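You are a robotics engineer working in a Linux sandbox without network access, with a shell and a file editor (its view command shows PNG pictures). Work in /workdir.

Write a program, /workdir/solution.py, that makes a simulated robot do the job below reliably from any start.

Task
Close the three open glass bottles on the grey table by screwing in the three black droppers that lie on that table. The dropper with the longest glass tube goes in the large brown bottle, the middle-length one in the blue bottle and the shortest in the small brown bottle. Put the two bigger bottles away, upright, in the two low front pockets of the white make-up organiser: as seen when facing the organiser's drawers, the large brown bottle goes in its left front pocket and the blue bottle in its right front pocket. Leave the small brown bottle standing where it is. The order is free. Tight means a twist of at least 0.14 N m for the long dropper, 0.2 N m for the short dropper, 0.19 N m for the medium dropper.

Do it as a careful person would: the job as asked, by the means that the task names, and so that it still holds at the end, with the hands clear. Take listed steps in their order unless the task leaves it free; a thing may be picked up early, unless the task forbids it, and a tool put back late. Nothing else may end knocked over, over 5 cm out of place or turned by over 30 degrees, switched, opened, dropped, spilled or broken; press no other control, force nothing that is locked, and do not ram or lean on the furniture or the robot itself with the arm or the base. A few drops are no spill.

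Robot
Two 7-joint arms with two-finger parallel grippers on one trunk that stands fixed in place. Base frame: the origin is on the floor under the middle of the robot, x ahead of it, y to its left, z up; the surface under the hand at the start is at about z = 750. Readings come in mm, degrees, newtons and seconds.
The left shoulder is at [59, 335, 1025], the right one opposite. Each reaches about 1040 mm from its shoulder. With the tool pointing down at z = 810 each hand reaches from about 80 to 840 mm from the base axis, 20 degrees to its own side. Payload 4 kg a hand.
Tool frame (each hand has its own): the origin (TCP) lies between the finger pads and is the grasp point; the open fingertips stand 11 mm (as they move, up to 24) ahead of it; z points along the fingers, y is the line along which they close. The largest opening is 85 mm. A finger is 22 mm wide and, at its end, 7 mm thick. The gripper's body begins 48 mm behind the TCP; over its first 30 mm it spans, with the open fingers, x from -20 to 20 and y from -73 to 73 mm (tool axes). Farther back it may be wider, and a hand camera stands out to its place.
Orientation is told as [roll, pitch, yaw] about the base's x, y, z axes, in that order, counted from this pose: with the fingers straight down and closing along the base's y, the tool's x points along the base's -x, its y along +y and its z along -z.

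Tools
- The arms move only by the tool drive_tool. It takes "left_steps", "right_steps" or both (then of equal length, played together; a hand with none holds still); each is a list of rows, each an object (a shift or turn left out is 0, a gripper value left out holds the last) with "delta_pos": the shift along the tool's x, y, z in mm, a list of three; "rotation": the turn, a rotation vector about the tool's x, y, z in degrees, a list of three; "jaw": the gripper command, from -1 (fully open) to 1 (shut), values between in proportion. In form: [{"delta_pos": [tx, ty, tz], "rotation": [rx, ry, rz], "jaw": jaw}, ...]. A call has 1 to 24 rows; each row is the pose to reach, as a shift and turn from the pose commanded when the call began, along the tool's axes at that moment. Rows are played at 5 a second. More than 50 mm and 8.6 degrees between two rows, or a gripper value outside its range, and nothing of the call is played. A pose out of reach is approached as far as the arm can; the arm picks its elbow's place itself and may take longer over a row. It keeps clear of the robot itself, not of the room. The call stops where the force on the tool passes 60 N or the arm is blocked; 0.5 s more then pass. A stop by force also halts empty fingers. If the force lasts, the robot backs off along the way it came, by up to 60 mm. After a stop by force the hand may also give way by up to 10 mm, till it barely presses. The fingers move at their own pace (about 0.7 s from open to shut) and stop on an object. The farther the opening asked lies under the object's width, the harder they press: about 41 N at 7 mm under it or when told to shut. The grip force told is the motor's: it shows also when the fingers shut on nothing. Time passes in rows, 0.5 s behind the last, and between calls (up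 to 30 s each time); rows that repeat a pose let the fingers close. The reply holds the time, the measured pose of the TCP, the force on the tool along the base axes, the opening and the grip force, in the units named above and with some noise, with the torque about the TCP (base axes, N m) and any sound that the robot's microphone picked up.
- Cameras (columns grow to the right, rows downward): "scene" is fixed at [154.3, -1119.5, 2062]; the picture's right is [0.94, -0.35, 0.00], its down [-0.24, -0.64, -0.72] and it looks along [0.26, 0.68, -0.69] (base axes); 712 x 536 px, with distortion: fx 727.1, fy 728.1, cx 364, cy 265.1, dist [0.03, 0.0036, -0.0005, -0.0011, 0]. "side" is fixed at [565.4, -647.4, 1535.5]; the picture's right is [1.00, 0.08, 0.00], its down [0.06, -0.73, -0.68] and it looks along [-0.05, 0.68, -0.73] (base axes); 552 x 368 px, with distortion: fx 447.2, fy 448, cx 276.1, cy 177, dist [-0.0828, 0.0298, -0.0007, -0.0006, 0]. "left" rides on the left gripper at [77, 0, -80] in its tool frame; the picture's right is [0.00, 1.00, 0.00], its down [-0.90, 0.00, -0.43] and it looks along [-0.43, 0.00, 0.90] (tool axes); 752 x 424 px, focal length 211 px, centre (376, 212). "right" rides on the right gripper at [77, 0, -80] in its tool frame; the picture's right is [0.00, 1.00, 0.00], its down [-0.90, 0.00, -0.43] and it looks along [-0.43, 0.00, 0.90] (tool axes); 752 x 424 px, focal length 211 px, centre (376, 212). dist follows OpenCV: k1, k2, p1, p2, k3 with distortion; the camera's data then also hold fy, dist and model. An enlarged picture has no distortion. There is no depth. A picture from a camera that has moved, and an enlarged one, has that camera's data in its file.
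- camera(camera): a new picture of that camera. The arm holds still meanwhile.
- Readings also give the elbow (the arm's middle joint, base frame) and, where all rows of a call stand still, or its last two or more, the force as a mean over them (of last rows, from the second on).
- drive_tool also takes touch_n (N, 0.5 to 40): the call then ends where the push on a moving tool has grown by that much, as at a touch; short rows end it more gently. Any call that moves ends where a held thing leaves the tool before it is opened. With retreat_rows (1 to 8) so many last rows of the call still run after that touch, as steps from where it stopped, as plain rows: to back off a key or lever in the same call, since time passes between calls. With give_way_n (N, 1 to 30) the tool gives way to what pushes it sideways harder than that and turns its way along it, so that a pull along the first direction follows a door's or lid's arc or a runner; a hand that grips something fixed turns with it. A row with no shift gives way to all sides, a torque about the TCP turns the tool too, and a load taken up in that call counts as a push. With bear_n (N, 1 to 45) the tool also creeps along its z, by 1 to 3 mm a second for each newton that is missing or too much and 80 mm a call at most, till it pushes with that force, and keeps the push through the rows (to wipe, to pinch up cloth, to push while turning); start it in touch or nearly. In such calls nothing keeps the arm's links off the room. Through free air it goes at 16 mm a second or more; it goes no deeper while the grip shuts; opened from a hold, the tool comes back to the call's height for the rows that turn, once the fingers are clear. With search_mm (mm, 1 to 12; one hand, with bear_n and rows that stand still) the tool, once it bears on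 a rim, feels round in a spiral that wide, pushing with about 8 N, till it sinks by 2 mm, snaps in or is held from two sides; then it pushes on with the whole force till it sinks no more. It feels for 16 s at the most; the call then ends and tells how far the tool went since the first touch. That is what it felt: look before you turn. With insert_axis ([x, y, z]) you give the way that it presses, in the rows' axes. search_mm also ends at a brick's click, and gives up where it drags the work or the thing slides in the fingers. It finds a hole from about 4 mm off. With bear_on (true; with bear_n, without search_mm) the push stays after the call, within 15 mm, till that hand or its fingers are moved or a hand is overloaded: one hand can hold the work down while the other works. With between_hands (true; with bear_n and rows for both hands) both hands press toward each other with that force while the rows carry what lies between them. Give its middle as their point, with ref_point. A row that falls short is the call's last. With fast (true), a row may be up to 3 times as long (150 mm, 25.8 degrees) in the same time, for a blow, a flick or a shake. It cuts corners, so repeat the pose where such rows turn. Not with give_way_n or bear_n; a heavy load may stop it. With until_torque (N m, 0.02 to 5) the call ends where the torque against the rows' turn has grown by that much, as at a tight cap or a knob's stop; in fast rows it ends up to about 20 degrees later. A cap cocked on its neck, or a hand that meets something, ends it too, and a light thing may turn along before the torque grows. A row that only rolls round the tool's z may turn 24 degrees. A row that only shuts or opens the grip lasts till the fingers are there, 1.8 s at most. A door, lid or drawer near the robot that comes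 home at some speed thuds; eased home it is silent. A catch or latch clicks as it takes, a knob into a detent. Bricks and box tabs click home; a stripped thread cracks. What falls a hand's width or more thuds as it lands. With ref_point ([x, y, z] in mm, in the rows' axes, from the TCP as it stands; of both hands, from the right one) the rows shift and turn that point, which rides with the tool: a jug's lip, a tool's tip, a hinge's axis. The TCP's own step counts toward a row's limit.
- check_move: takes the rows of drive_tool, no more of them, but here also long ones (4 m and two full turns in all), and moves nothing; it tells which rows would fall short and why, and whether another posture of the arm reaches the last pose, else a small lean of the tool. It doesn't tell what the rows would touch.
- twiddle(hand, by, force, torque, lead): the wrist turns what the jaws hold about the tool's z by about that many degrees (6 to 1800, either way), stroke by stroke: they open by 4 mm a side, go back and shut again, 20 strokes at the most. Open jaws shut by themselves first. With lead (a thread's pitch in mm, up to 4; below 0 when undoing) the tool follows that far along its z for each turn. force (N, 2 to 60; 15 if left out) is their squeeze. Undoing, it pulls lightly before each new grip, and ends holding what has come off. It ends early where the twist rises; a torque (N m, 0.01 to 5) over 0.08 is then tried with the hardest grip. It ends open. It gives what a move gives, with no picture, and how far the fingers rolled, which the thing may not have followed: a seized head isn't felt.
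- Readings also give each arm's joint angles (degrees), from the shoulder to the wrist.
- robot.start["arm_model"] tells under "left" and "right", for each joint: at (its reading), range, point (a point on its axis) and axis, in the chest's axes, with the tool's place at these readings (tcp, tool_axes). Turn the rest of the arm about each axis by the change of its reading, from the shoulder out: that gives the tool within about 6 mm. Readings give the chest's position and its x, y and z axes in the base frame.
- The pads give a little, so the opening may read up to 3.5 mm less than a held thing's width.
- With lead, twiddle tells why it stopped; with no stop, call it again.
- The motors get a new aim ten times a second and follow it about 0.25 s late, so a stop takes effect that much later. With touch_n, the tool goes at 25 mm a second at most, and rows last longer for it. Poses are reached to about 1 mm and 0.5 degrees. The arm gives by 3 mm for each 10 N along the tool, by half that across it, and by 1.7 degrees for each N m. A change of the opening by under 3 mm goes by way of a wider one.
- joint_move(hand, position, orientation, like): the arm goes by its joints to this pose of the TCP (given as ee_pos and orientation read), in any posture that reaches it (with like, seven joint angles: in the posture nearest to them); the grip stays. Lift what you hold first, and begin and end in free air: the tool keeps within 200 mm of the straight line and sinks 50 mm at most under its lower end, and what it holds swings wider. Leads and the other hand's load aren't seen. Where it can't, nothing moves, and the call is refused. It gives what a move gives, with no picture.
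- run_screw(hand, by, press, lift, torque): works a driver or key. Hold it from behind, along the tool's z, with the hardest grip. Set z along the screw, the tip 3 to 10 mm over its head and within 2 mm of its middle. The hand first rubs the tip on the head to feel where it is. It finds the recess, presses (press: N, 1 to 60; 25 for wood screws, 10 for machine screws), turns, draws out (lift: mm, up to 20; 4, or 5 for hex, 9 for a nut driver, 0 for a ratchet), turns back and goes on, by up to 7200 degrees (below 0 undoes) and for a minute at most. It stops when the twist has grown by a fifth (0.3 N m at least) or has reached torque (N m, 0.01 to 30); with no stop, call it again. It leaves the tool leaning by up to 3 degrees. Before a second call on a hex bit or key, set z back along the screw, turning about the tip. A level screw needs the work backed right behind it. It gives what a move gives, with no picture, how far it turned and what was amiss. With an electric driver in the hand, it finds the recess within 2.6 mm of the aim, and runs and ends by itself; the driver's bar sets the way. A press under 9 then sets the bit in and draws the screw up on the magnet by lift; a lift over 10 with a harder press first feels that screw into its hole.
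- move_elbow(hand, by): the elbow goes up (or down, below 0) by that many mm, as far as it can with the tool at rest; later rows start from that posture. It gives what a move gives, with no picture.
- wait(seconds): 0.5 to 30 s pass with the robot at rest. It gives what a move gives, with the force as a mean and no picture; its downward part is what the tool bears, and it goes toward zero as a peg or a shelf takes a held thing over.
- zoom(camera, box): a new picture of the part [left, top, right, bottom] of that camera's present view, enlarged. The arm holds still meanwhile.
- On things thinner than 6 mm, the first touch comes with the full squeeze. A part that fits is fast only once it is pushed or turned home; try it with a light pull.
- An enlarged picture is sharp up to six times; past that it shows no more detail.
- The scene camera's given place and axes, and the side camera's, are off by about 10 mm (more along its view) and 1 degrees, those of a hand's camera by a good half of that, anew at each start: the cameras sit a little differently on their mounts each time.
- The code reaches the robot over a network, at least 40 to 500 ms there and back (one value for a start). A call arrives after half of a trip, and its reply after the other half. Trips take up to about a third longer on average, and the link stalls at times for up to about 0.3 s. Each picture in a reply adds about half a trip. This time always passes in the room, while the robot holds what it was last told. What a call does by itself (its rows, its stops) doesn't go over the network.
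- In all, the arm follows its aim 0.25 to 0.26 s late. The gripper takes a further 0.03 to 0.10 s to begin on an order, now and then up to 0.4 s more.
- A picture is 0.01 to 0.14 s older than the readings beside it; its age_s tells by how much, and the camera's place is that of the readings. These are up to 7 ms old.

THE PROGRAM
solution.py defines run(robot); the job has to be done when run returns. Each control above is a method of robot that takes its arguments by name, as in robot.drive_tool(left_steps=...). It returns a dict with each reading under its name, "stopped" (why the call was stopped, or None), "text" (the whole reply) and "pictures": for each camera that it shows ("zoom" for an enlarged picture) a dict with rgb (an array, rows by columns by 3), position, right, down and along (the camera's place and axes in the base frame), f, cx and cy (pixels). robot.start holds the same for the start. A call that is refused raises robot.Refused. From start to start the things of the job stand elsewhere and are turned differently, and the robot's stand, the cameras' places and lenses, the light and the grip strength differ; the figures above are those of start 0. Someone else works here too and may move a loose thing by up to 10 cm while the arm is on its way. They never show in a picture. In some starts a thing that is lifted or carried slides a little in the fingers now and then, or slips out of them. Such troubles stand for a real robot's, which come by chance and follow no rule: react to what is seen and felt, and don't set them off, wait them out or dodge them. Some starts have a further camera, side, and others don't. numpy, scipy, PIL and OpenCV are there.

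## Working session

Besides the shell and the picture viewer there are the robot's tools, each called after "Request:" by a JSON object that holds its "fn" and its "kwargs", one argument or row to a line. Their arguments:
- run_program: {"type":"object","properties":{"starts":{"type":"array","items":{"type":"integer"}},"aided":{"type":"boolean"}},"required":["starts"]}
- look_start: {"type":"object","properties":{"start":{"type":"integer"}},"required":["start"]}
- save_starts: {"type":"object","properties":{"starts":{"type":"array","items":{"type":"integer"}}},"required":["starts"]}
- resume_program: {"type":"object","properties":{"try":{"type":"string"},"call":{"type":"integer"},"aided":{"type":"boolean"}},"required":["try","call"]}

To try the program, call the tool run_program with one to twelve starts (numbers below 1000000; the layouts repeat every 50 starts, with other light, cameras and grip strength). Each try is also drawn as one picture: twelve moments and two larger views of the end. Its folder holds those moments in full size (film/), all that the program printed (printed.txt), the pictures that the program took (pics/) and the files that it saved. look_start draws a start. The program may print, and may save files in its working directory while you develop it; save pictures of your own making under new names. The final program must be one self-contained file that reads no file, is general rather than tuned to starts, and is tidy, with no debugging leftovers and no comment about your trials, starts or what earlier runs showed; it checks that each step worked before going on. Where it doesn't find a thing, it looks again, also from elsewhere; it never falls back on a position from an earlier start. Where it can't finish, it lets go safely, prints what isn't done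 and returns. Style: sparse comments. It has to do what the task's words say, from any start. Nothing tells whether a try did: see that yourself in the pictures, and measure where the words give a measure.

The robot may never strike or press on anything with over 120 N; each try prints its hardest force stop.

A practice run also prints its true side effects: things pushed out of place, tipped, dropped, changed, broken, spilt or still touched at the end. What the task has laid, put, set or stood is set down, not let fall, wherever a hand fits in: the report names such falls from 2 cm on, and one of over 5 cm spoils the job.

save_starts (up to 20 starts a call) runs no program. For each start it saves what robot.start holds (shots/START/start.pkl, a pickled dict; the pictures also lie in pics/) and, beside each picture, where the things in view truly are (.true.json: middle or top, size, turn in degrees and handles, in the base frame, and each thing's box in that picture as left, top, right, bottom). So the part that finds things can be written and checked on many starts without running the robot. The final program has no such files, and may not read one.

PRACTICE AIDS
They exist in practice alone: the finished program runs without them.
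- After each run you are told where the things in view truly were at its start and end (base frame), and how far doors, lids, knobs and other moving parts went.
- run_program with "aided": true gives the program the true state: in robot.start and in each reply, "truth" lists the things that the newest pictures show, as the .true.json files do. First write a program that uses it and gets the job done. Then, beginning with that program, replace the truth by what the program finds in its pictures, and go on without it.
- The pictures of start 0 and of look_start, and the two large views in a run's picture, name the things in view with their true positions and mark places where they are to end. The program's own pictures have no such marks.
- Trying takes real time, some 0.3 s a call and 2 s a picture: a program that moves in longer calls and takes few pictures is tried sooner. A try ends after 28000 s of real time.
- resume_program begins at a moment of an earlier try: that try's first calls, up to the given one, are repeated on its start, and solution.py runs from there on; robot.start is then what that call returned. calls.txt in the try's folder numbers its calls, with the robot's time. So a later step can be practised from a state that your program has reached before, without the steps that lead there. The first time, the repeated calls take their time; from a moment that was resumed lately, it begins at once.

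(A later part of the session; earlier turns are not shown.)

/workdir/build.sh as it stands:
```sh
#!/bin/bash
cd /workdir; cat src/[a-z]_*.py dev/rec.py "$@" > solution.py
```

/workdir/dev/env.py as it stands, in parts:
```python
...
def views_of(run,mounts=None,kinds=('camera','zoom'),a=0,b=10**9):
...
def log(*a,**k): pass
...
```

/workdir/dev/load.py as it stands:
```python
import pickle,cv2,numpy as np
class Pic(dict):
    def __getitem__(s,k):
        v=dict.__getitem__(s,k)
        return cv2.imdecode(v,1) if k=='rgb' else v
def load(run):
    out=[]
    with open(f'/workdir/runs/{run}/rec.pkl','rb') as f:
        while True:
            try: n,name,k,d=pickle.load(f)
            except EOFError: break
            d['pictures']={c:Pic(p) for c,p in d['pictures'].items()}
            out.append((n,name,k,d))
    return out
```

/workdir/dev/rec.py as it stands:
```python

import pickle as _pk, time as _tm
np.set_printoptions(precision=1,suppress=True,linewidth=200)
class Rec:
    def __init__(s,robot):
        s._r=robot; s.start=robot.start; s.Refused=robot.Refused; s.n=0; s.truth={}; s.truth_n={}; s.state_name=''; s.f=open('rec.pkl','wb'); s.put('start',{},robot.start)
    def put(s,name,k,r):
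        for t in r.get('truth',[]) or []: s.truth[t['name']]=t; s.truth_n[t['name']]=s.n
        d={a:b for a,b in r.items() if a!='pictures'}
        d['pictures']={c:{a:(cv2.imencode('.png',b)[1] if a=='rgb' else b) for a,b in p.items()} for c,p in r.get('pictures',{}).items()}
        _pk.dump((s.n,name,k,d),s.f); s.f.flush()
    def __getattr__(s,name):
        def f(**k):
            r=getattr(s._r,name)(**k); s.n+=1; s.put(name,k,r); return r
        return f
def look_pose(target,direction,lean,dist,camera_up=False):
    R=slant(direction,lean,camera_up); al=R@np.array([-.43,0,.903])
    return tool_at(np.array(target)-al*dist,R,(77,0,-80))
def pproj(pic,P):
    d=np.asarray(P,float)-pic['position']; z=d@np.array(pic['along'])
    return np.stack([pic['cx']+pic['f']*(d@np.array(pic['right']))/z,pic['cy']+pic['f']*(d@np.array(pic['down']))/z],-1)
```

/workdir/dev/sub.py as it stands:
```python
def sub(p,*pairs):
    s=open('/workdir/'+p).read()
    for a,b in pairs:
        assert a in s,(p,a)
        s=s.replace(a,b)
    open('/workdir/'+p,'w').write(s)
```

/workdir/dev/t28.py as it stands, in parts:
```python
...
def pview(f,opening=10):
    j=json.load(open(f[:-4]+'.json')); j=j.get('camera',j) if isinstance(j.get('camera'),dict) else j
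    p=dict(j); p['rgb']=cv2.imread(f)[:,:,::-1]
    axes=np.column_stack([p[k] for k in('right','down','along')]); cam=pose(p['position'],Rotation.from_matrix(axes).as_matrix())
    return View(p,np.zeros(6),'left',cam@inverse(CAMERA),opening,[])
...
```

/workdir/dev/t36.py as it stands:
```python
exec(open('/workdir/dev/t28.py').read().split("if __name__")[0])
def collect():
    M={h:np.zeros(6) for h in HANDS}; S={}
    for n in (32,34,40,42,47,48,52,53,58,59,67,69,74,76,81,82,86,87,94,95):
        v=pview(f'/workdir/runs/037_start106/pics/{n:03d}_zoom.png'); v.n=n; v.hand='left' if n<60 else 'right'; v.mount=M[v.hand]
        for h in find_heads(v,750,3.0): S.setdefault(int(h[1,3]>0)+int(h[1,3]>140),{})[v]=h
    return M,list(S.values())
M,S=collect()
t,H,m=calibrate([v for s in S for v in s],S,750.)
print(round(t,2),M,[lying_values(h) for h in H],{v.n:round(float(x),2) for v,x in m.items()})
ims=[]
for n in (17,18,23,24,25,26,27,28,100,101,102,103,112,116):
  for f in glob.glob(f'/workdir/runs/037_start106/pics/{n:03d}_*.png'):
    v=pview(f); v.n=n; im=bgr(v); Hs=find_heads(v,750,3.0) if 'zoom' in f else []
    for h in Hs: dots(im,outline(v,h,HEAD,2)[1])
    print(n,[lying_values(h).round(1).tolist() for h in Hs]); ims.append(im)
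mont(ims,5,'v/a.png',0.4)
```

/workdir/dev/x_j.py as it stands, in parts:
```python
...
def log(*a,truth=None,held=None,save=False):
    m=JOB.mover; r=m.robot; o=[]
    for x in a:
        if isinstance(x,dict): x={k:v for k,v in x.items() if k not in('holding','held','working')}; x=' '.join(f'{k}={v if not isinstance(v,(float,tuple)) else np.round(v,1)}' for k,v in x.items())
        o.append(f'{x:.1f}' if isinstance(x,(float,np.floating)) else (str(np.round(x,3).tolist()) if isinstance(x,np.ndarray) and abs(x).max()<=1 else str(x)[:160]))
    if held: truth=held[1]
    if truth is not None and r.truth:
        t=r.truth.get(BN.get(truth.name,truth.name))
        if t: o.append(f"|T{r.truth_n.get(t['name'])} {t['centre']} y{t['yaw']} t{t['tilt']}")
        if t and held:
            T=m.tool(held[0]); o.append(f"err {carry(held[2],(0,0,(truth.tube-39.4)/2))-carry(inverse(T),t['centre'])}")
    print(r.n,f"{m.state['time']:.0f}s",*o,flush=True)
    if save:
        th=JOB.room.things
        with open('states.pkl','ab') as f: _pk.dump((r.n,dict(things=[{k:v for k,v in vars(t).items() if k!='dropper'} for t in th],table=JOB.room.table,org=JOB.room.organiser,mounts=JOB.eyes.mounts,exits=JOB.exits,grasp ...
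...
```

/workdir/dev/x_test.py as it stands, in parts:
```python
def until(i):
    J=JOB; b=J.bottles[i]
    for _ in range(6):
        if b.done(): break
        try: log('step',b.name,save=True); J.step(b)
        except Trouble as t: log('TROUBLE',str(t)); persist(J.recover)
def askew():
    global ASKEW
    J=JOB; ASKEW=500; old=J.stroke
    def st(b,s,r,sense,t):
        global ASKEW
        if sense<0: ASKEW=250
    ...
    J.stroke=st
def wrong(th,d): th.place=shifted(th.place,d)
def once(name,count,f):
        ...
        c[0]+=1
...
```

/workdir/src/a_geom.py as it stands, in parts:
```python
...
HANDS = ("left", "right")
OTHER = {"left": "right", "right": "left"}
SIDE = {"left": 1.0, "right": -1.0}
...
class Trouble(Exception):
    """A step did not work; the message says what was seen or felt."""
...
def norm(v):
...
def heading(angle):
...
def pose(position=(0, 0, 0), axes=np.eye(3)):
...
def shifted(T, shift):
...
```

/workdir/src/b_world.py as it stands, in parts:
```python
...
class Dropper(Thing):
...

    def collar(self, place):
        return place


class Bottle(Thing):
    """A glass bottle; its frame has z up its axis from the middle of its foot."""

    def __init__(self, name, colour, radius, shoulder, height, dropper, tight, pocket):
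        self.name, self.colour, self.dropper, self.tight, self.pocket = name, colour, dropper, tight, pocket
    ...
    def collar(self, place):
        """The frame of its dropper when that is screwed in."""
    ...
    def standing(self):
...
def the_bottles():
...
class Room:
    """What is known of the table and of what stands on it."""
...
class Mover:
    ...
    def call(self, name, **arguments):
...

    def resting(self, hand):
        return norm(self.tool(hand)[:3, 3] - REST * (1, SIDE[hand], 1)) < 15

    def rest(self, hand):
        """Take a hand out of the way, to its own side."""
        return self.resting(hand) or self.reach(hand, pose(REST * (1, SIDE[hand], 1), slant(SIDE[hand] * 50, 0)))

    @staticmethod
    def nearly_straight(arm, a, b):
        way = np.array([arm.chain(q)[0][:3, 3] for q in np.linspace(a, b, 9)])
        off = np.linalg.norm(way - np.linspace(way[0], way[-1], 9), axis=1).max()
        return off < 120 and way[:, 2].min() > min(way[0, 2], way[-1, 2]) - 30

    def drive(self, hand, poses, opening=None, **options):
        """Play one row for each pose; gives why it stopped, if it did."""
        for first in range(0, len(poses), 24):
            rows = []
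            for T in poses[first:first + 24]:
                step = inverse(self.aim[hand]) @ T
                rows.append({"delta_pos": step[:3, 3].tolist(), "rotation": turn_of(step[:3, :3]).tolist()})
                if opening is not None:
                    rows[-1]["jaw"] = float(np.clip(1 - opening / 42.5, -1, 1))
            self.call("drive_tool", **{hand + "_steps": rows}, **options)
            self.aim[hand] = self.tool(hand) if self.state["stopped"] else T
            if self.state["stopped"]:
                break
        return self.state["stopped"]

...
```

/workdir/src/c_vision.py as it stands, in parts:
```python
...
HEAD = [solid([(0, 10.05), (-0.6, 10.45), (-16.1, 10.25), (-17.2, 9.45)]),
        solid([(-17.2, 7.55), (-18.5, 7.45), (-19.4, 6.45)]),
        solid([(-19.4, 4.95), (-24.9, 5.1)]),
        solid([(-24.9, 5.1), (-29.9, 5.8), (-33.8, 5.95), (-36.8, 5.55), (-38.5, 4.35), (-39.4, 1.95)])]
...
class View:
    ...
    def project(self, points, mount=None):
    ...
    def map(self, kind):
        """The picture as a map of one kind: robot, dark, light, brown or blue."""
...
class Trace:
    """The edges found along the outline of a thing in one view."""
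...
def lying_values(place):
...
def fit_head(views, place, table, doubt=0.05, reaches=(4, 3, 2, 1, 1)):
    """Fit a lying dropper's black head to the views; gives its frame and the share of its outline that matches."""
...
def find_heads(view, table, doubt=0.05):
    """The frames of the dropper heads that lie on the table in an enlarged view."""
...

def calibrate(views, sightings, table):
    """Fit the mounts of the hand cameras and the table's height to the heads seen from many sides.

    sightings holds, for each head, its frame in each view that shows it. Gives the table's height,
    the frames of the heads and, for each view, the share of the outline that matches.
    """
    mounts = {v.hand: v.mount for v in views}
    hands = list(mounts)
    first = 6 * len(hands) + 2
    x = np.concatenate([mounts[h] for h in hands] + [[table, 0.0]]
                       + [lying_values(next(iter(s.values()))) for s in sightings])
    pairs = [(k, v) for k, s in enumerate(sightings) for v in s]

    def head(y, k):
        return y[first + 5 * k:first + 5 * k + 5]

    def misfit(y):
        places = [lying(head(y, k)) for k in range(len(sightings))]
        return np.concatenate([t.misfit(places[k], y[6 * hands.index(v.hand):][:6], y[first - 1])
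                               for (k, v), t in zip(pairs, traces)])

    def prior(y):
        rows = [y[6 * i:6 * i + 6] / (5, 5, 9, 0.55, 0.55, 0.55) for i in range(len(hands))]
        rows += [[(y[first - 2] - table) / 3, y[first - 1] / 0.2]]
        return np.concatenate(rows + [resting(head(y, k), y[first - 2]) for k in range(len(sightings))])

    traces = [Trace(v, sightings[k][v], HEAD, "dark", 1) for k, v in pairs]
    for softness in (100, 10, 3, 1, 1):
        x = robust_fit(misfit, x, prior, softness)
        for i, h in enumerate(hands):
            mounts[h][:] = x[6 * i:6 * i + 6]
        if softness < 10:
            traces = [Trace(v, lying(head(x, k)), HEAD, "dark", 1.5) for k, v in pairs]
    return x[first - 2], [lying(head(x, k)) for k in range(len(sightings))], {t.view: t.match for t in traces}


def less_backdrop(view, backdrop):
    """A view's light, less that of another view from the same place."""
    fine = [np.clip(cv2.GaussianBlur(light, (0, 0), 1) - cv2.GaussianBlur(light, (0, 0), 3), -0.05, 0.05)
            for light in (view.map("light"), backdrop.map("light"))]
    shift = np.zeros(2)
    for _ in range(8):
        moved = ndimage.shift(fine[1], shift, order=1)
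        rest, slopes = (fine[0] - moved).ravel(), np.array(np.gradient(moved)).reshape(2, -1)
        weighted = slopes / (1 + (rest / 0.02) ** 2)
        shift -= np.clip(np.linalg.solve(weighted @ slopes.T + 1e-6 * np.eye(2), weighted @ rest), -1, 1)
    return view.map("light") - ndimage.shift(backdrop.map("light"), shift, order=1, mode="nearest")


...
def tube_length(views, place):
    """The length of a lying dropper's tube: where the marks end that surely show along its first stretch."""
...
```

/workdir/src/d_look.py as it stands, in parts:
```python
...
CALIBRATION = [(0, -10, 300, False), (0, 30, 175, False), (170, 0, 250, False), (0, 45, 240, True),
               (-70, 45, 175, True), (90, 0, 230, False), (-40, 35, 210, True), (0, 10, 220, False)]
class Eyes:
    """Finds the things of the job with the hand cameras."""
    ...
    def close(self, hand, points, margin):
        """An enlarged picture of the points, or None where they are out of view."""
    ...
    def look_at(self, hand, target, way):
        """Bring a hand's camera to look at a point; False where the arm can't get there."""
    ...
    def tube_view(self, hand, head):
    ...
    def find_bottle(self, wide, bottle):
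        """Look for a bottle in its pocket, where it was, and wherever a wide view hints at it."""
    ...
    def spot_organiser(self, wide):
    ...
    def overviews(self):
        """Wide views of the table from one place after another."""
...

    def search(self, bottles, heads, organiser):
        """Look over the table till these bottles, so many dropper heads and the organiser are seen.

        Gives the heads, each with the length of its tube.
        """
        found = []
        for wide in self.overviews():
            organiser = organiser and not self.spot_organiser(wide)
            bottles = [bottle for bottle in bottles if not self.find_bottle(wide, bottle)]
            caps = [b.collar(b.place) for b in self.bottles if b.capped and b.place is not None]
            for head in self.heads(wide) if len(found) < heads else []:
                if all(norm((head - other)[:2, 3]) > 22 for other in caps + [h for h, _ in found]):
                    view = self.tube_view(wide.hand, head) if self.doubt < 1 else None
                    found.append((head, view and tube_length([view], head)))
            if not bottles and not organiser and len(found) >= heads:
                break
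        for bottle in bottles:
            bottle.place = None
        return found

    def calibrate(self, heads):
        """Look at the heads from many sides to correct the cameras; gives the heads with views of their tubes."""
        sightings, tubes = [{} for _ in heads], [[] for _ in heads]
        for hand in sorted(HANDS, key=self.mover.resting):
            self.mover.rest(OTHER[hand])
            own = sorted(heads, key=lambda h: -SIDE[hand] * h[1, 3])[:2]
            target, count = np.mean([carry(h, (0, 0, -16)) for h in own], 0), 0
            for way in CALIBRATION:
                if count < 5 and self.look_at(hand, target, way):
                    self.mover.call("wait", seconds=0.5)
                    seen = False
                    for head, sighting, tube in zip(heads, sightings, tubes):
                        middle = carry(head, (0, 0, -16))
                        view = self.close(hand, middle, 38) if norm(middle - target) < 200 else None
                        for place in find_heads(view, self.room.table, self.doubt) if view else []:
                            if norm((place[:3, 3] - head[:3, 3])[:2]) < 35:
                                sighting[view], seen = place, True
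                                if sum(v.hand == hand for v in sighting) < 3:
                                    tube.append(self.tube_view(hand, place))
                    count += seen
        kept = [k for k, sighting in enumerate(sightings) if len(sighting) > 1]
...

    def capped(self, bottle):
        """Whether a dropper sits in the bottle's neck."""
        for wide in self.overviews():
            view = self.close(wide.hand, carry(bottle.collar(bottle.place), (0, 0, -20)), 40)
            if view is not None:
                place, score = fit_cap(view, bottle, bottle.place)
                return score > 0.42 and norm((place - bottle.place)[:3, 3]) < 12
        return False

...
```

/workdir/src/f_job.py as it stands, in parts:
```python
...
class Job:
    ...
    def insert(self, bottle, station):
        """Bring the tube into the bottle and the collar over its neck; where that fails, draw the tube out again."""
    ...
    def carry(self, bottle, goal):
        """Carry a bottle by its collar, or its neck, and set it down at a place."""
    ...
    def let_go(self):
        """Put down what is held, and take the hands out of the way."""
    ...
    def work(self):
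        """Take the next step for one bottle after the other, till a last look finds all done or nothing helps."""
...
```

```bash
cd /workdir && cat > dev/t39.py <<'EOF'
exec(open('/workdir/dev/t36.py').read().split("M,S=collect()")[0])
def tubes(H,M):
    out=[]
    for h,ns in zip(H,((68,75),(33,41),(35,43,70,77))):
        V=[]
        for n in ns:
            v=pview(f'/workdir/runs/037_start106/pics/{n:03d}_zoom.png'); v.mount=M['left' if n<60 else 'right']; V.append(v)
        out.append(float(tube_length(V,h)))
    return out
rng=np.random.default_rng(0)
for trial in range(5):
    M,S=collect(); S=[S[2],S[0],S[1]]; t=750.
    if trial:
        for s in S:
            for v in s: d=rng.uniform(-.05,.05,3); v.given[:3,3]+=d; s[v]=shifted(s[v],d)
    for r in range(2):
        t,H,m=calibrate([v for s in S for v in s],S,t)
        print(trial,'round',r,round(t,1),M['left'],M['right'],'min match',round(min(m.values()),2),'dirs',[round(lying_values(h)[3]) for h in H],'tubes m,l,s',tubes(H,M))
        S=[{v:p for v,p in s.items() if m[v]>0.4} or s for s in S]
EOF
cat > dev/t40.py <<'EOF'
exec(open('/workdir/dev/env.py').read())
from multiprocessing import Pool
def one(run):
    L=open(f'/workdir/runs/{run}/log.txt').read().splitlines(); end=[int(l.split()[0]) for l in L if ' tubes ' in l][0]
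    V,M,T=views_of(run,b=end); first=max(v.n for v in V if v.f<250); S={}
    P={k:np.array(T[k]['centre'],float) for k in T if k.endswith(' dropper')}
    for v in V:
        if v.n>first+8 and v.f>600:
            for h in find_heads(v,750,3.0):
                if norm(v.project(carry(h,(0,0,-16)))-(376,212))<70: S.setdefault(min(P,key=lambda k:norm(P[k]-h[:3,3])),{})[v]=h
    for s in S.values():
        for v in s: v.map('dark'); v.map('robot'); v.rgb=None
    pickle.dump((M,list(S.values())),open(f'/workdir/dev/cal/{run}.pkl','wb'))
if __name__=='__main__':
    os.makedirs('/workdir/dev/cal',exist_ok=True)
    R=[os.path.basename(p) for g in('027','028','035','038') for p in sorted(glob.glob(f'/workdir/runs/{g}_*')) if os.path.exists(p+'/rec.pkl')]
    with Pool(2) as p: p.map(one,R)
    print(len(R))
EOF
OMP_NUM_THREADS=1 python dev/t39.py; OMP_NUM_THREADS=1 python dev/t40.py; du -sh dev/cal; df -h /workdir | tail -1
```

```text
0 round 0 749.7 [ 2.48 -1.37 -5.34 -0.26 -0.27 -0.83] [ 0.74  2.07  9.04  0.22  0.16 -0.16] min match 0.24 dirs [0, 0, -105] tubes m,l,s [57.0, 88.0, 36.5]
0 round 1 747.8 [ 2.92 -4.37 -5.59 -0.75 -0.44 -0.1 ] [ 2.51  2.52 21.64  0.38  0.32 -0.7 ] min match 0.03 dirs [7, -1, -106] tubes m,l,s [58.5, 88.5, 35.5]
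1 round 0 749.7 [ 2.41 -1.4  -5.06 -0.25 -0.26 -0.8 ] [ 0.78  2.03  9.02  0.21  0.16 -0.19] min match 0.25 dirs [0, 0, -105] tubes m,l,s [57.5, 88.0, 36.5]
1 round 1 747.8 [ 2.7  -4.54 -4.87 -0.76 -0.37 -0.27] [ 3.72  2.75 20.13  0.33  0.05 -0.92] min match 0.03 dirs [2, 0, -106] tubes m,l,s [111.5, 88.0, 35.5]
2 round 0 749.7 [ 2.53 -1.44 -5.23 -0.26 -0.27 -0.86] [ 0.66  2.11  9.17  0.23  0.17 -0.15] min match 0.25 dirs [0, 0, -105] tubes m,l,s [57.0, 88.0, 36.5]
2 round 1 747.5 [ 2.73 -4.75 -5.11 -0.81 -0.43  0.06] [ 4.    2.61 22.15  0.33  0.04 -1.06] min match 0.03 dirs [10, -1, -107] tubes m,l,s [56.0, 88.5, 35.0]
3 round 0 749.6 [ 2.56 -1.41 -5.22 -0.26 -0.29 -0.79] [ 0.62  2.05  9.35  0.23  0.19 -0.17] min match 0.23 dirs [0, 0, -105] tubes m,l,s [57.0, 88.5, 36.5]
3 round 1 747.6 [ 2.82 -4.57 -5.24 -0.77 -0.41 -0.21] [ 5.47  2.41 20.74  0.2  -0.28 -1.15] min match 0.02 dirs [1, -1, -106] tubes m,l,s [111.5, 87.5, 35.0]
4 round 0 749.7 [ 2.51 -1.52 -5.26 -0.29 -0.27 -0.89] [ 0.96  2.04  8.74  0.19  0.1  -0.14] min match 0.22 dirs [0, 0, -105] tubes m,l,s [57.5, 88.5, 36.5]
4 round 1 747.8 [ 2.92 -4.91 -4.34 -0.81 -0.39 -0.49] [ 4.07  2.75 19.58  0.29 -0.   -1.01] min match 0.01 dirs [6, 0, -106] tubes m,l,s [60.5, 86.5, 35.5]
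23
1.1G	dev/cal
/dev/vda        252G  8.8G   73G  11% /
```

```bash
cd /workdir && cat > dev/t41.py <<'EOF'
exec(open('/workdir/dev/t36.py').read().split("M,S=collect()")[0])
from multiprocessing import Pool
src=open('/workdir/src/c_vision.py').read(); src=src[src.index('def calibrate('):src.index('def less_backdrop')]
VAR={'A':src,
 'B':src.replace("        if softness < 10:\n","        if softness < 1:\n").replace("(100, 10, 3, 1, 1)","(100, 10, 3, 1.01, 0.99)"),
 'C':src.replace("        if softness < 10:\n","        if softness < 2:\n").replace("(100, 10, 3, 1, 1)","(100, 10, 3, 2.0, 1.99)"),
 'D':src.replace("        if softness < 10:\n","        if softness < 3:\n").replace("(100, 10, 3, 1, 1)","(100, 10, 3.0, 2.99)")}
def one(f):
    M,S=collect() if f=='106' else pickle.load(open(f,'rb')); out={}
    for k,code in VAR.items():
        g=dict(globals()); exec(code,g)
        for h in HANDS: M[h][:]=0
        t,H,m=g['calibrate']([v for s in S for v in s],S,750.)
        r=[norm((fit_head([v],h,t,0.05,(2,1,1))[0]-h)[:2,3]) for h,s in zip(H,S) for v in s]
        out[k]=(min(m.values()),np.median(list(m.values())),np.sqrt(np.mean(np.square(r))),max(r),t-750,*[np.mean([x for v,x in m.items() if v.hand==h]) for h in HANDS])
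    return out
if __name__=='__main__':
    F=['106']+sorted(glob.glob('/workdir/dev/cal/*.pkl'))
    with Pool(2) as p: R=p.map(one,F)
    for k in VAR:
        A=np.array([r[k] for r in R]); print(k,'106:',A[0],'\n  mean',A.mean(0),'min',A.min(0),'max',A.max(0),'n<0.4',(A[:,0]<.4).sum(),'table sd',A[:,4].std().round(2))
EOF
OMP_NUM_THREADS=1 python dev/t41.py
```

```text
A 106: [ 0.24  0.83  0.46  1.27 -0.29  0.86  0.7 ] 
  mean [ 0.69  0.87  0.3   0.75 -0.13  0.86  0.87] min [ 0.24  0.83  0.13  0.23 -0.39  0.79  0.7 ] max [0.85 0.9  0.54 1.4  0.28 0.92 0.93] n<0.4 1 table sd 0.17
B 106: [ 0.24  0.82  0.47  1.26 -0.27  0.86  0.68] 
  mean [ 0.69  0.87  0.3   0.76 -0.13  0.86  0.86] min [ 0.24  0.82  0.12  0.18 -0.39  0.8   0.68] max [0.83 0.91 0.53 1.37 0.3  0.92 0.93] n<0.4 1 table sd 0.17
C 106: [ 0.24  0.83  0.44  1.15 -0.3   0.87  0.72] 
  mean [ 0.71  0.88  0.29  0.73 -0.14  0.86  0.87] min [ 0.24  0.83  0.14  0.2  -0.39  0.81  0.72] max [0.85 0.91 0.49 1.34 0.27 0.92 0.92] n<0.4 1 table sd 0.17
D 106: [ 0.24  0.84  0.45  1.06 -0.33  0.87  0.71] 
  mean [ 0.72  0.88  0.29  0.71 -0.15  0.87  0.87] min [ 0.24  0.84  0.15  0.22 -0.37  0.81  0.71] max [0.84 0.92 0.45 1.32 0.25 0.92 0.93] n<0.4 1 table sd 0.17
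```

```bash
cd /workdir && python - <<'EOF'
import sys; sys.path.insert(0,'dev')
from sub import sub
sub('src/c_vision.py',
('''def calibrate(views, sightings, table):
''','''def calibrate(mounts, sightings, table):
'''),
('''    sightings holds, for each head, its frame in each view that shows it. Gives the table's height,
    the frames of the heads and, for each view, the share of the outline that matches.
    """
    mounts = {v.hand: v.mount for v in views}
    hands = list(mounts)
    first = 6 * len(hands) + 2
    x = np.concatenate([mounts[h] for h in hands] + [[table, 0.0]]
                       + [lying_values(next(iter(s.values()))) for s in sightings])
''','''    sightings holds, for each head, its frame and its trace in each view that shows it. Gives the table's
    height, the frames of the heads and, for each view, the share of the outline that matches.
    """
    first = 14
    x = np.concatenate([np.zeros(12), (table, 0.0)] + [lying_values(next(iter(s.values()))[0]) for s in sightings])
'''),
("y[6 * hands.index(v.hand):][:6]","y[6 * HANDS.index(v.hand):][:6]"),
("0.55, 0.55, 0.55) for i in range(len(hands))]","0.55, 0.55, 0.55) for i in range(2)]"),
('''    traces = [Trace(v, sightings[k][v], HEAD, "dark", 1) for k, v in pairs]
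''','''    traces = [sightings[k][v][1] for k, v in pairs]
'''),
("for i, h in enumerate(hands):","for i, h in enumerate(HANDS):"))
s=open('src/d_look.py').read()
a=s.index('    def search(self'); b=s.index('    def capped(self')
s=s[:a]+'''    def search(self, bottles, heads, organiser):
        """Look over the table till these bottles, so many dropper heads and the organiser are seen.

        Gives the heads, each with the length of its tube once the cameras are corrected.
        """
        def known():
            return [head for head, length in found if self.doubt > 1 or any(d.fits(length) for d in self.droppers)]

        def enough():
            return len(found) >= heads and len(known()) >= heads - 1

        found = []
        for wide in self.overviews():
            organiser = organiser and not self.spot_organiser(wide)
            bottles = [bottle for bottle in bottles if not self.find_bottle(wide, bottle)]
            caps = [b.collar(b.place) for b in self.bottles if b.capped and b.place is not None]
            for head in [] if enough() else self.heads(wide):
                if all(norm((head - other)[:2, 3]) > 22 for other in caps + known()):
                    view = self.tube_view(wide.hand, head) if self.doubt < 1 else None
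                    found = [f for f in found if norm((head - f[0])[:2, 3]) > 22]
                    found.append((head, view and tube_length([view], head)))
            if not bottles and not organiser and enough():
                break
        for bottle in bottles:
            bottle.place = None
        return found

    def sight(self, heads):
        """Look at the heads from many sides; gives the sightings of each, and views of its tube."""
        sightings, tubes = [{} for _ in heads], [[] for _ in heads]
        for hand in sorted(HANDS, key=self.mover.resting):
            self.mover.rest(OTHER[hand])
            own = sorted(heads, key=lambda h: -SIDE[hand] * h[1, 3])[:2]
            target, count = np.mean([carry(h, (0, 0, -16)) for h in own], 0), 0
            for way in CALIBRATION:
                if count < 5 and self.look_at(hand, target, way):
                    self.mover.call("wait", seconds=0.5)
                    seen = False
                    for head, sighting, tube in zip(heads, sightings, tubes):
                        middle = carry(head, (0, 0, -16))
                        view = self.close(hand, middle, 38) if norm(middle - target) < 200 else None
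                        for place in find_heads(view, self.room.table, self.doubt) if view else []:
                            if norm((place[:3, 3] - head[:3, 3])[:2]) < 35:
                                sighting[view], seen = (place, Trace(view, place, HEAD, "dark", 1)), True
                                if sum(v.hand == hand for v in sighting) < 3:
                                    tube.append(self.tube_view(hand, place))
                    count += seen
        return [(sighting, [v for v in tube if v]) for sighting, tube in zip(sightings, tubes) if len(sighting) > 1]

    def correct_cameras(self, sightings):
        """Fit the cameras' mounts to the sightings, leaving out views that disagree; gives the heads."""
        while all(sum(v.hand == h for s in sightings for v in s) >= 4 for h in HANDS):
            table, heads, match = calibrate(self.mounts, sightings, self.room.table)
            worst = min(match, key=match.get)
            if match[worst] > 0.2 and all(np.mean([match[v] for v in match if v.hand == h]) > 0.6 for h in HANDS):
                self.room.table, self.doubt = table, 0.3
                return heads
            sightings = [{v: seen for v, seen in s.items() if v is not worst} for s in sightings]
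            if not all(sightings):
                break
        for mount in self.mounts.values():
            mount[:] = 0
        self.doubt = 3.0
        raise Trouble("too few good views of the droppers to correct the cameras")

    def survey(self):
        heads = [head for head, _ in self.search(self.bottles, 3, True)]
        if not heads or self.room.organiser is None:
            raise Trouble("the droppers or the organiser are not to be seen")
        for dropper, head in zip(self.droppers, heads):
            dropper.place = head
        seen = self.sight(heads)
        heads = self.correct_cameras([sighting for sighting, _ in seen])
        measured = [(head, tube_length(views, head) if views else None) for head, (_, views) in zip(heads, seen)]
        log('tubes', np.array([m[1] for m in measured], float))
        for dropper in self.droppers:
            dropper.place = None
        self.name_droppers(measured, self.droppers)
        self.search(self.bottles, 0, True)

    def review(self):
        """Find everything anew."""
        loose = [b.dropper for b in self.bottles if not b.capped]
        measured = self.search(self.bottles, len(loose), True)
        log('lengths', np.array([m[1] for m in measured], float))
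        self.name_droppers(measured, loose)
        for bottle in self.bottles:
            if not bottle.capped and bottle.dropper.place is None and bottle.standing():
                bottle.capped = self.capped(bottle)

'''+s[b:]
a=s.index('    @staticmethod\n    def name_droppers')
s=s[:a]+'''    @staticmethod
    def name_droppers(measured, droppers):
        """Give each dropper the head whose tube has its length; failing that, the one at its place, or the last."""
        def merit(dropper, head, length):
            stays = head is not None and dropper.place is not None and norm((head - dropper.place)[:3, 3]) < 7
            return 3 * dropper.fits(length) + 2 * stays

        orders = itertools.permutations(measured + [(None, None)] * (len(droppers) - len(measured)), len(droppers))
        best = max(orders, key=lambda order: sum(merit(d, *m) for d, m in zip(droppers, order)))
        unsure = [d for d, m in zip(droppers, best) if not merit(d, *m)]
        for dropper, (head, _) in zip(droppers, best):
            dropper.place = None if dropper in unsure and len(unsure) > 1 else head
'''
open('src/d_look.py','w').write(s)
sub('src/b_world.py',('''    def collar(self, place):
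        return place

''','''    def collar(self, place):
        return place

    def fits(self, length):
        """Whether a measured length, if there is one, is that of its tube."""
        return length is not None and abs(length - self.tube) < 7

'''))
EOF
cat > dev/t42.py <<'EOF'
exec(open('/workdir/dev/t36.py').read().split("M,S=collect()")[0])
from multiprocessing import Pool
def run(M,S,spoil,rng):
    for h in HANDS: M[h][:]=0
    E=Eyes.__new__(Eyes); E.mounts=M; E.room=Room(750.); E.doubt=3.; undo=[]
    pairs=[(s,v) for s in S for v in s]; moved={}
    for i in rng.permutation(len(pairs))[:spoil]:
        s,v=pairs[i]; d=rng.uniform(3,25)*heading(rng.uniform(0,360)); v.given[:3,3]+=d; v.tool=shifted(v.tool,d); moved[v]=d
    SS=[{v:(shifted(p,moved.get(v,0)),Trace(v,shifted(p,moved.get(v,0)),HEAD,'dark',1)) for v,p in s.items()} for s in S]
    try: H=np.array([h[:3,3] for h in E.correct_cameras(SS)])
    except Trouble: H=None
    for v,d in moved.items(): v.given[:3,3]-=d; v.tool=shifted(v.tool,-d)
    return H,np.r_[M['left'],M['right']]
def one(f):
    M,S=collect() if f=='106' else pickle.load(open(f,'rb')); rng=np.random.default_rng(len(f)+ord(f[-5 if len(f)>4 else 0])); S=[s for s in S if len(s)>1]
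    t=time.time(); H,m=run(M,S,0,rng); t=time.time()-t
    if f=='106': print('106',H,m)
    out=[]
    for n in (1,1,2,3):
        H2,m2=run(M,S,n,rng); out.append(np.nan if H2 is None else np.abs(H2-H).max())
    return out+[t]
if __name__=='__main__':
    with Pool(2) as p: R=np.array(p.map(one,['106']+sorted(glob.glob('/workdir/dev/cal/*.pkl'))))
    print('gave up',np.isnan(R).sum(0),'median',np.nanmedian(R,0),'max',np.nanmax(R,0))
    B=the_bottles(); D=[b.dropper for b in B]; P=[pose((500,y,760)) for y in (0,100,200)]
    def name(before,meas):
        for d,k in zip(D,before): d.place=None if k is None else P[k]
        Eyes.name_droppers([(P[k],l) for k,l in meas],D); return [None if d.place is None else int(d.place[1,3]/100) for d in D]
    N=[None]*3
    print(name(N,[(0,57),(1,89),(2,36)]),name(N,[(0,111),(1,88),(2,35)]),name(N,[(0,111),(1,10),(2,35)]),name(N,[(0,57),(2,35)]),
          name([0,1,2],[(0,57),(1,89),(2,36)]),name([0,1,2],[(0,57),(1,57),(2,None)]),name([0,1,2],[]))
EOF
OMP_NUM_THREADS=1 python dev/t42.py
```

```text
106 [[ 518.98  210.03  760.57]
 [ 583.5    64.25  760.7 ]
 [ 520.96 -130.3   760.85]] [ 2.48 -1.37 -5.34 -0.26 -0.27 -0.83  0.74  2.07  9.04  0.22  0.16 -0.16]
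gave up [3 3 3 5 0] median [0.13 0.11 0.21 0.49 1.91] max [12.71  0.33  5.19 13.67  2.8 ]
[1, 0, 2] [1, 0, 2] [None, None, 2] [None, 0, 2] [1, 0, 2] [0, 1, 2] [None, None, None]
```

```bash
cd /workdir && python - <<'EOF'
s=open('dev/t42.py').read()
s=s.replace("out.append(np.nan if H2 is None else np.abs(H2-H).max())","out.append(np.nan if H2 is None else np.abs((m2-m)*([1,1,1,3,3,3]*2)).max())\n        if n==1 and (H2 is None or np.abs(H2-H).max()>1): print(f[-15:],[''.join(v.hand[0] for v in s) for s in S],None if H2 is None else np.abs(H2-H).max(1),LOG[-6:])")
s=s.replace("def run(M","LOG=[]; _c=calibrate\ndef calibrate(M,S,t):\n    r=_c(M,S,t); w=min(r[2],key=r[2].get); LOG.append((w.n,round(float(r[2][w]),2),int(sum(x<.2 for x in r[2].values())))); return r\ndef run(M")
s=s.replace("    SS=[","    LOG[:]=[[(v.n,round(norm(d))) for v,d in moved.items()]]\n    SS=[")
s=s[:s.index("    B=the_bottles()")]
open('dev/t43.py','w').write(s)
EOF
OMP_NUM_THREADS=1 python dev/t43.py
```

```text
106 [[ 518.98  210.03  760.57]
 [ 583.5    64.25  760.7 ]
 [ 520.96 -130.3   760.85]] [ 2.48 -1.37 -5.34 -0.26 -0.27 -0.83  0.74  2.07  9.04  0.22  0.16 -0.16]
027_start52.pkl ['llll', 'lllr', 'rrr'] None [[(67, 14)], (62, 0.02, 1)]
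027_start53.pkl ['llrrr', 'rr'] None [[(55, 23)]]
027_start53.pkl ['llrrr', 'rr'] None [[(41, 18)]]
028_start61.pkl ['lrr', 'llllll', 'llllr'] None [[(22, 13)]]
028_start61.pkl ['lrr', 'llllll', 'llllr'] None [[(22, 23)]]
gave up [3 3 3 5 0] median [0.21 0.19 0.41 3.55 2.42] max [27.78  0.54 14.42 29.87  3.21]
```

```bash
cd /workdir && sed -i 's/LOG\[-6:\])/LOG[-6:],out[-1],flush=True)/; s/if n==1 and (H2 is None or np.abs(H2-H).max()>1)/if H2 is not None and out[-1]>1.5/' dev/t43.py && OMP_NUM_THREADS=1 python -u dev/t43.py | cut -c1-260
```

```text
106 [[ 518.98  210.03  760.57]
 [ 583.5    64.25  760.7 ]
 [ 520.96 -130.3   760.85]] [ 2.48 -1.37 -5.34 -0.26 -0.27 -0.83  0.74  2.07  9.04  0.22  0.16 -0.16]
106 ['llll', 'lllllrrrrr', 'rrrr'] [0.44 0.54 0.62] [[(47, 14), (86, 9)], (86, 0.01, 2), (47, 0.12, 1), (95, 0.2, 1), (87, 0.45, 0)] 1.7526308115205345
106 ['llll', 'lllllrrrrr', 'rrrr'] [7.75 1.   1.45] [[(74, 21), (40, 22), (34, 13)], (74, 0.03, 3), (52, 0.21, 0), (47, 0.05, 1), (59, 0.29, 0)] 29.868976183993
027_start27.pkl ['llll', 'lllrrrr', 'rrr'] [0.84 0.91 0.7 ] [[(64, 8), (68, 18), (43, 13)], (68, 0.02, 2), (43, 0.0, 1), (54, 0.26, 0)] 4.298418101316744
027_start28.pkl ['lll', 'llllrrr', 'rrrr'] [3.61 0.33 0.33] [[(37, 14), (62, 11), (69, 13)], (69, 0.01, 3), (42, 0.11, 2), (62, 0.17, 1), (35, 0.34, 0)] 15.533528271748082
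027_start52.pkl ['llll', 'lllr', 'rrr'] [5.19 0.69 0.55] [[(36, 6), (31, 4)], (31, 0.15, 1), (23, 0.29, 0)] 14.420565400447872
027_start50.pkl ['lllllrrrrr', 'lll', 'rrrr'] [0.26 2.13 0.24] [[(38, 5)], (34, 0.19, 1), (40, 0.08, 1), (44, 0.56, 0)] 12.195930936428121
027_start51.pkl ['llllrrr', 'lll', 'rrr'] [0.75 7.92 0.66] [[(35, 20)], (47, 0.03, 3), (40, 0.04, 2), (33, 0.21, 0), (39, 0.39, 0)] 27.783272517534957
028_start54.pkl ['lllllrrrr', 'llll', 'rrrr'] [0.23 8.37 0.3 ] [(53, 0.03, 5), (48, 0.04, 4), (33, 0.05, 2), (49, 0.13, 2), (45, 0.24, 0), (35, 0.5, 0)] 26.818711693980724
027_start51.pkl ['llllrrr', 'lll', 'rrr'] [1.1  1.21 5.53] [[(65, 9), (52, 3), (33, 19)], (52, 0.07, 3), (68, 0.05, 2), (33, 0.11, 1), (58, 0.64, 0)] 5.98042762481377
028_start59.pkl ['llllrrr', 'lll', 'rrrr'] [8.89 8.73 8.78] [(67, 0.02, 3), (42, 0.15, 1), (35, 0.27, 0), (60, 0.21, 0), (37, 0.42, 0), (72, 0.44, 0)] 17.139557452758304
028_start56.pkl ['lllllrrrrr', 'll', 'rrrr'] [0.14 1.67 0.14] [[(33, 9), (29, 25), (62, 14)], (29, 0.0, 3), (62, 0.03, 1), (43, 0.49, 0)] 6.782609461020847
028_start57.pkl ['llll', 'llllrrrrr', 'rrr'] [0.48 0.62 0.87] [[(55, 4), (35, 12)], (35, 0.12, 1), (55, 0.26, 0)] 1.7534257755306808
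028_start60.pkl ['llllrrrrr', 'll', 'rrrr'] [ 0.52 10.91  0.37] [[(61, 24), (30, 15), (41, 18)], (61, 0.02, 2), (41, 0.1, 2), (40, 0.11, 1), (45, 0.54, 0)] 24.79601293303936
035_start42.pkl ['lllrrrr', 'll', 'rr'] [ 0.22  0.21 12.71] [[(67, 14)], (60, 0.05, 1), (53, 0.71, 0)] 2.0114935602821453
035_start42.pkl ['lllrrrr', 'll', 'rr'] [1.98 2.09 2.21] [[(58, 6), (53, 4)], (53, 0.37, 0)] 4.2205142162358324
035_start42.pkl ['lllrrrr', 'll', 'rr'] [ 0.46  2.31 13.67] [[(67, 15), (53, 7), (50, 3)], (60, 0.1, 2), (53, 0.02, 1), (32, 0.77, 0)] 3.5468959566818903
035_start92.pkl ['lllllrrrrr', 'lllll', 'rrr'] [0.49 0.38 0.34] [[(74, 9), (76, 4), (50, 22)], (50, 0.04, 2), (74, 0.06, 1), (85, 0.46, 0)] 3.734497236934963
38_start106.pkl ['llll', 'lllllrrrrr', 'rrrr'] [0.42 0.47 0.18] [[(57, 21), (61, 8)], (57, 0.02, 2), (61, 0.08, 1), (55, 0.67, 0)] 2.9848712971788793
38_start106.pkl ['llll', 'lllllrrrrr', 'rrrr'] [0.38 0.35 0.25] [[(72, 19), (61, 12), (28, 23)], (28, 0.01, 4), (61, 0.03, 3), (72, 0.08, 1), (63, 0.61, 0)] 1.7308603373100695
gave up [3 3 3 5 0] median [0.21 0.19 0.41 3.55 2.22] max [27.78  0.54 14.42 29.87  3.19]
```

```bash
cd /workdir && python - <<'EOF'
import sys; sys.path.insert(0,'dev')
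from sub import sub
s=open('src/d_look.py').read()
a=s.index('    def correct_cameras('); b=s.index('    def survey(')
s=s[:a]+'''    def correct_cameras(self, sightings):
        """Fit the cameras' mounts to the sightings, of which all but one have to agree; gives the heads."""
        if all(sum(v.hand == h for s in sightings for v in s) >= 4 for h in HANDS):
            table, heads, matches = calibrate(self.mounts, sightings, self.room.table)
            log('matches', np.sort(matches)[:4].round(2))
            if sorted(matches)[1] > 0.4:
                self.room.table, self.doubt = table, 0.3
                return heads
        for mount in self.mounts.values():
            mount[:] = 0
        self.doubt = 3.0
        raise Trouble("too few views of the droppers agree to correct the cameras")

'''+s[b:]
open('src/d_look.py','w').write(s)
sub('src/d_look.py',("if norm((place[:3, 3] - head[:3, 3])[:2]) < 35:","if norm((place - head)[:2, 3]) < 35 and place[:3, 2] @ head[:3, 2] > 0.9:"))
sub('src/c_vision.py',("{t.view: t.match for t in traces}","[t.match for t in traces]"),
("for softness in (100, 10, 3, 1, 1):","for softness in (100, 20, 6, 3, 2, 1.5):"),("        if softness < 10:\n","        if softness < 3:\n"))
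s=open('dev/t42.py').read()
s=s.replace("out.append(np.nan if H2 is None else np.abs(H2-H).max())","out.append(np.nan if H2 is None else np.abs((m2-m)*([1,1,1,3,3,3]*2)).max())")
s=s.replace("def run(M","LOG=[]\ndef log(a,b): LOG.append(b)\ndef run(M").replace("t=time.time()-t\n","t=time.time()-t\n    if H is None: print('short',f[-15:],flush=True); return [np.nan]*7\n    low=LOG[-1][:2]\n").replace("return out+[t]","return out+[t,*low]")
s=s[:s.index("    B=the_bottles()")]+"    print(np.sort(R[:,:4],0).T.round(1)); print(np.sort(R[:,5:],0).T)\n"
open('dev/t43.py','w').write(s)
EOF
OMP_NUM_THREADS=1 python -u dev/t43.py | cut -c1-260
```

```text
106 [[ 518.89  210.06  760.52]
 [ 583.58   64.22  760.67]
 [ 520.88 -130.28  760.88]] [ 2.47 -1.28 -5.51 -0.24 -0.26 -0.88  0.83  2.2   8.99  0.24  0.14 -0.12]
short 027_start53.pkl
short 028_start61.pkl
gave up [ 4  6 23 24  2  2  2] median [ 0.17  0.17 13.1    nan  2.49  0.74  0.78] max [15.33  2.68 13.1    nan  3.68  0.86  0.87]
[[ 0.   0.   0.   0.1  0.1  0.1  0.1  0.1  0.1  0.2  0.2  0.2  0.2  0.3  0.6  0.8  1.1 12.1 13.2 15.3  nan  nan  nan  nan]
 [ 0.   0.1  0.1  0.1  0.1  0.1  0.1  0.2  0.2  0.2  0.2  0.2  0.3  0.3  0.3  0.3  0.5  2.7  nan  nan  nan  nan  nan  nan]
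 [13.1  nan  nan  nan  nan  nan  nan  nan  nan  nan  nan  nan  nan  nan  nan  nan  nan  nan  nan  nan  nan  nan  nan  nan]
 [ nan  nan  nan  nan  nan  nan  nan  nan  nan  nan  nan  nan  nan  nan  nan  nan  nan  nan  nan  nan  nan  nan  nan  nan]]
[[0.23 0.61 0.64 0.65 0.67 0.67 0.67 0.68 0.68 0.69 0.74 0.74 0.74 0.74 0.74 0.75 0.77 0.78 0.79 0.81 0.82 0.86  nan  nan]
 [0.53 0.69 0.69 0.7  0.74 0.75 0.76 0.76 0.77 0.77 0.77 0.78 0.78 0.79 0.79 0.8  0.8  0.81 0.82 0.82 0.83 0.87  nan  nan]]/workdir/dev/t43.py:28: RuntimeWarning: All-NaN slice encountered
  print('gave up',np.isnan(R).sum(0),'median',np.nanmedian(R,0),'max',np.nanmax(R,0))
```

```bash
cd /workdir && python final.py && ./build.sh dev/x_j.py
```

```text
once: ['_light', '_brown', '_robot', '_blue', '_dark']
attrs never read: set()
long: []
2039 lines
```

Request:
{"fn": "run_program", "kwargs": {
  "starts": [106,142],
  "aided": true
}}

```text
start 106: the program ran to its end; ended at 1077 s after 577 calls; force stops 0; side effects: none; picture: runs/039_start106/film.png
truly, at the start (base frame, mm): large dropper bottle middle [731.0, 102.0, 805.0], turned 55.0 degrees; lavender bottle middle [690.0, -163.0, 789.0], turned 26.0 degrees; slim dropper bottle middle [711.0, -54.0, 779.0], turned -33.0 degrees; organiser right front pocket top [859.0, -215.0, 757.0], turned -90.0 degrees; long dropper middle [546.0, 210.0, 758.0], turned -90.0 degrees; medium dropper middle [530.0, -130.0, 760.0], turned -90.0 degrees; short dropper middle [584.0, 65.0, 761.0], turned 165.0 degrees
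truly, at the end (base frame, mm): large dropper bottle middle [862.0, 57.0, 812.0], turned 54.0 degrees; lavender bottle middle [862.0, -216.0, 796.0], turned 26.0 degrees; slim dropper bottle middle [712.0, -55.0, 779.0], turned -33.0 degrees; organiser right front pocket top [859.0, -215.0, 757.0], turned -90.0 degrees; glass stirring rod middle [615.0, -650.0, 753.0], turned -82.0 degrees
truly, parts that move: organiser lid turns from 0 (shut) to 67 (open) degrees: -0 at the start, -0 to -0 on the way, -0 at the end; organiser top drawer slides from 0 (shut) to 140 (open) mm: 0 at the start, 0 to 0 on the way, 0 at the end; swivel mirror turns from 0 (shut) to 180 (open) degrees: 124.1 at the start, 124.1 to 124.2 on the way, 124.2 at the end; organiser bottom drawer slides from 0 (shut) to 140 (open) mm: 0 at the start, 0 to 0 on the way, 0 at the end
555 985s TROUBLE in recover ValueError('zero-size array to reduction operation maximum which has no identity')
565 1022s TROUBLE in recover ValueError('zero-size array to reduction operation maximum which has no identity')
575 1058s TROUBLE in recover ValueError('zero-size array to reduction operation maximum which has no identity')
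577 1077s END [(True, np.True_), (True, np.True_), (True, True)]

start 142: the program ran to its end; ended at 1066 s after 577 calls; force stops 0; side effects: none; picture: runs/039_start142/film.png
truly, at the start (base frame, mm): large dropper bottle middle [647.0, 102.0, 805.0], turned 98.0 degrees; lavender bottle middle [612.0, -151.0, 789.0], turned 160.0 degrees; slim dropper bottle middle [643.0, -29.0, 779.0], turned 7.0 degrees; organiser left front pocket top [794.0, 53.0, 757.0], turned -90.0 degrees; organiser right front pocket top [794.0, -216.0, 757.0], turned -90.0 degrees; long dropper middle [546.0, 110.0, 758.0], turned -90.0 degrees; medium dropper middle [530.0, -230.0, 760.0], turned -90.0 degrees; short dropper middle [584.0, -35.0, 761.0], turned 165.0 degrees; perfume cap middle [799.0, -65.0, 909.0], turned -82.0 degrees; perfume bottle middle [799.0, -65.0, 861.0], turned -82.0 degrees; organiser lid middle [828.0, -81.0, 870.0], turned to -0.0 degrees (shut 0.0, open 67.0); swivel mirror middle [881.0, -81.0, 988.0], turned to 124.1 degrees (shut 0.0, open 180.0); organiser top drawer middle [831.0, -81.0, 830.0], slid to 0.0 (shut 0.0, open 140.0); make-up organiser middle [840.0, -82.0, 879.0], turned -90.0 degrees; organiser bottom drawer middle [831.0, -81.0, 773.0], slid to 0.0 (shut 0.0, open 140.0)
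truly, at the end (base frame, mm): large dropper bottle middle [792.0, 57.0, 812.0], turned 98.0 degrees; lavender bottle middle [794.0, -217.0, 796.0], turned 158.0 degrees; slim dropper bottle middle [644.0, -29.0, 779.0], turned 5.0 degrees; organiser left front pocket top [794.0, 53.0, 757.0], turned -90.0 degrees; organiser right front pocket top [794.0, -216.0, 757.0], turned -90.0 degrees
truly, parts that move: organiser lid turns from 0 (shut) to 67 (open) degrees: -0 at the start, -0 to -0 on the way, -0 at the end; swivel mirror turns from 0 (shut) to 180 (open) degrees: 124.1 at the start, 124.1 to 124.2 on the way, 124.2 at the end; organiser top drawer slides from 0 (shut) to 140 (open) mm: 0 at the start, 0 to 0 on the way, 0 at the end; organiser bottom drawer slides from 0 (shut) to 140 (open) mm: 0 at the start, 0 to 0 on the way, 0 at the end
555 976s TROUBLE in recover ValueError('zero-size array to reduction operation maximum which has no identity')
565 1012s TROUBLE in recover ValueError('zero-size array to reduction operation maximum which has no identity')
575 1048s TROUBLE in recover ValueError('zero-size array to reduction operation maximum which has no identity')
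577 1066s END [(True, np.True_), (True, np.True_), (True, True)]
```

```bash
cd /workdir && cp dev/final_v3.py solution.py; for s in 106 142; do grep -E 'matches|tubes|survey|lengths|TROUBLE| dropper \[| step |closed' runs/039_start$s/log.txt | cut -c1-170; echo; done
```

```text
78 146s matches [0.2, 0.67, 0.69, 0.74]
78 146s tubes [57.5 91.  36.5]
85 158s survey left=[ 2.1 -1.6 -5.  -0.3 -0.2 -0.4] right=[0.3 2.7 9.6 0.3 0.2 0.3] 749.6 [816.4 -79.9 749.6]
85 158s step large brown bottle
107 209s dropper [522.1 209.9 760.4   0.    4.8] |T107 [546.0, 210.0, 758.0] y-90.0 t85
The large brown bottle is closed with the long dropper, to a twist of 0.25 N m.
245 429s step large brown bottle
276 492s step blue bottle
292 524s dropper [ 520.7 -129.9  760.6    0.    -0. ] |T292 [530.0, -130.0, 760.0] y-90.0 t90
The blue bottle is closed with the medium dropper, to a twist of 0.32 N m.
387 685s step blue bottle
415 740s step small brown bottle
430 776s dropper [ 583.8   65.5  761.3 -105.4   -0.2] |T430 [584.0, 65.0, 761.0] y165.0 t90
The small brown bottle is closed with the short dropper, to a twist of 0.33 N m.
555 985s TROUBLE in recover ValueError('zero-size array to reduction operation maximum which has no identity')
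565 1022s TROUBLE in recover ValueError('zero-size array to reduction operation maximum which has no identity')
575 1058s TROUBLE in recover ValueError('zero-size array to reduction operation maximum which has no identity')
Done: all three bottles are closed and in their places.

84 151s matches [0.77, 0.78, 0.78, 0.8]
84 151s tubes [36.  57.  89.5]
91 165s survey left=[-3.8  2.6 -0.9 -0.1 -0.1  0. ] right=[ 3.2  1.9 -3.6 -0.1  0.4 -0. ] 749.6 [747.9 -80.5 749.6]
91 165s step large brown bottle
109 210s dropper [520.2 109.6 760.4   0.2   5.2] |T109 [546.0, 110.0, 758.0] y-90.0 t85
The large brown bottle is closed with the long dropper, to a twist of 0.29 N m.
237 409s step large brown bottle
266 471s step blue bottle
288 506s dropper [ 518.6 -230.3  760.5   -0.     0.2] |T288 [530.0, -230.0, 760.0] y-90.0 t90
The blue bottle is closed with the medium dropper, to a twist of 0.30 N m.
388 656s step blue bottle
414 710s step small brown bottle
431 742s dropper [ 583.2  -35.7  760.5 -106.    -0.7] |T431 [584.0, -35.0, 761.0] y165.0 t90
439 764s step small brown bottle
455 802s dropper [533.8  75.  760.7 -35.   -0. ] |T455 [534.0, 75.0, 760.0] y-125.0 t90
The small brown bottle is closed with the short dropper, to a twist of 0.35 N m.
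555 976s TROUBLE in recover ValueError('zero-size array to reduction operation maximum which has no identity')
565 1012s TROUBLE in recover ValueError('zero-size array to reduction operation maximum which has no identity')
575 1048s TROUBLE in recover ValueError('zero-size array to reduction operation maximum which has no identity')
Done: all three bottles are closed and in their places.
```

```bash
cd /workdir && sed -i 's/and abs(x).max()<=1/and abs(x).max(initial=0)<=1/' dev/x_j.py && cat > dev/x_r.py <<'EOF'
RESUME=('039_start106',85,'a,b=JOB.eyes.droppers[:2]; a.place,b.place=b.place,a.place; JOB.work(); JOB.let_go()')
EOF
./build.sh dev/x_j.py dev/x_test.py dev/x_r.py
```

```text
(no output)
```

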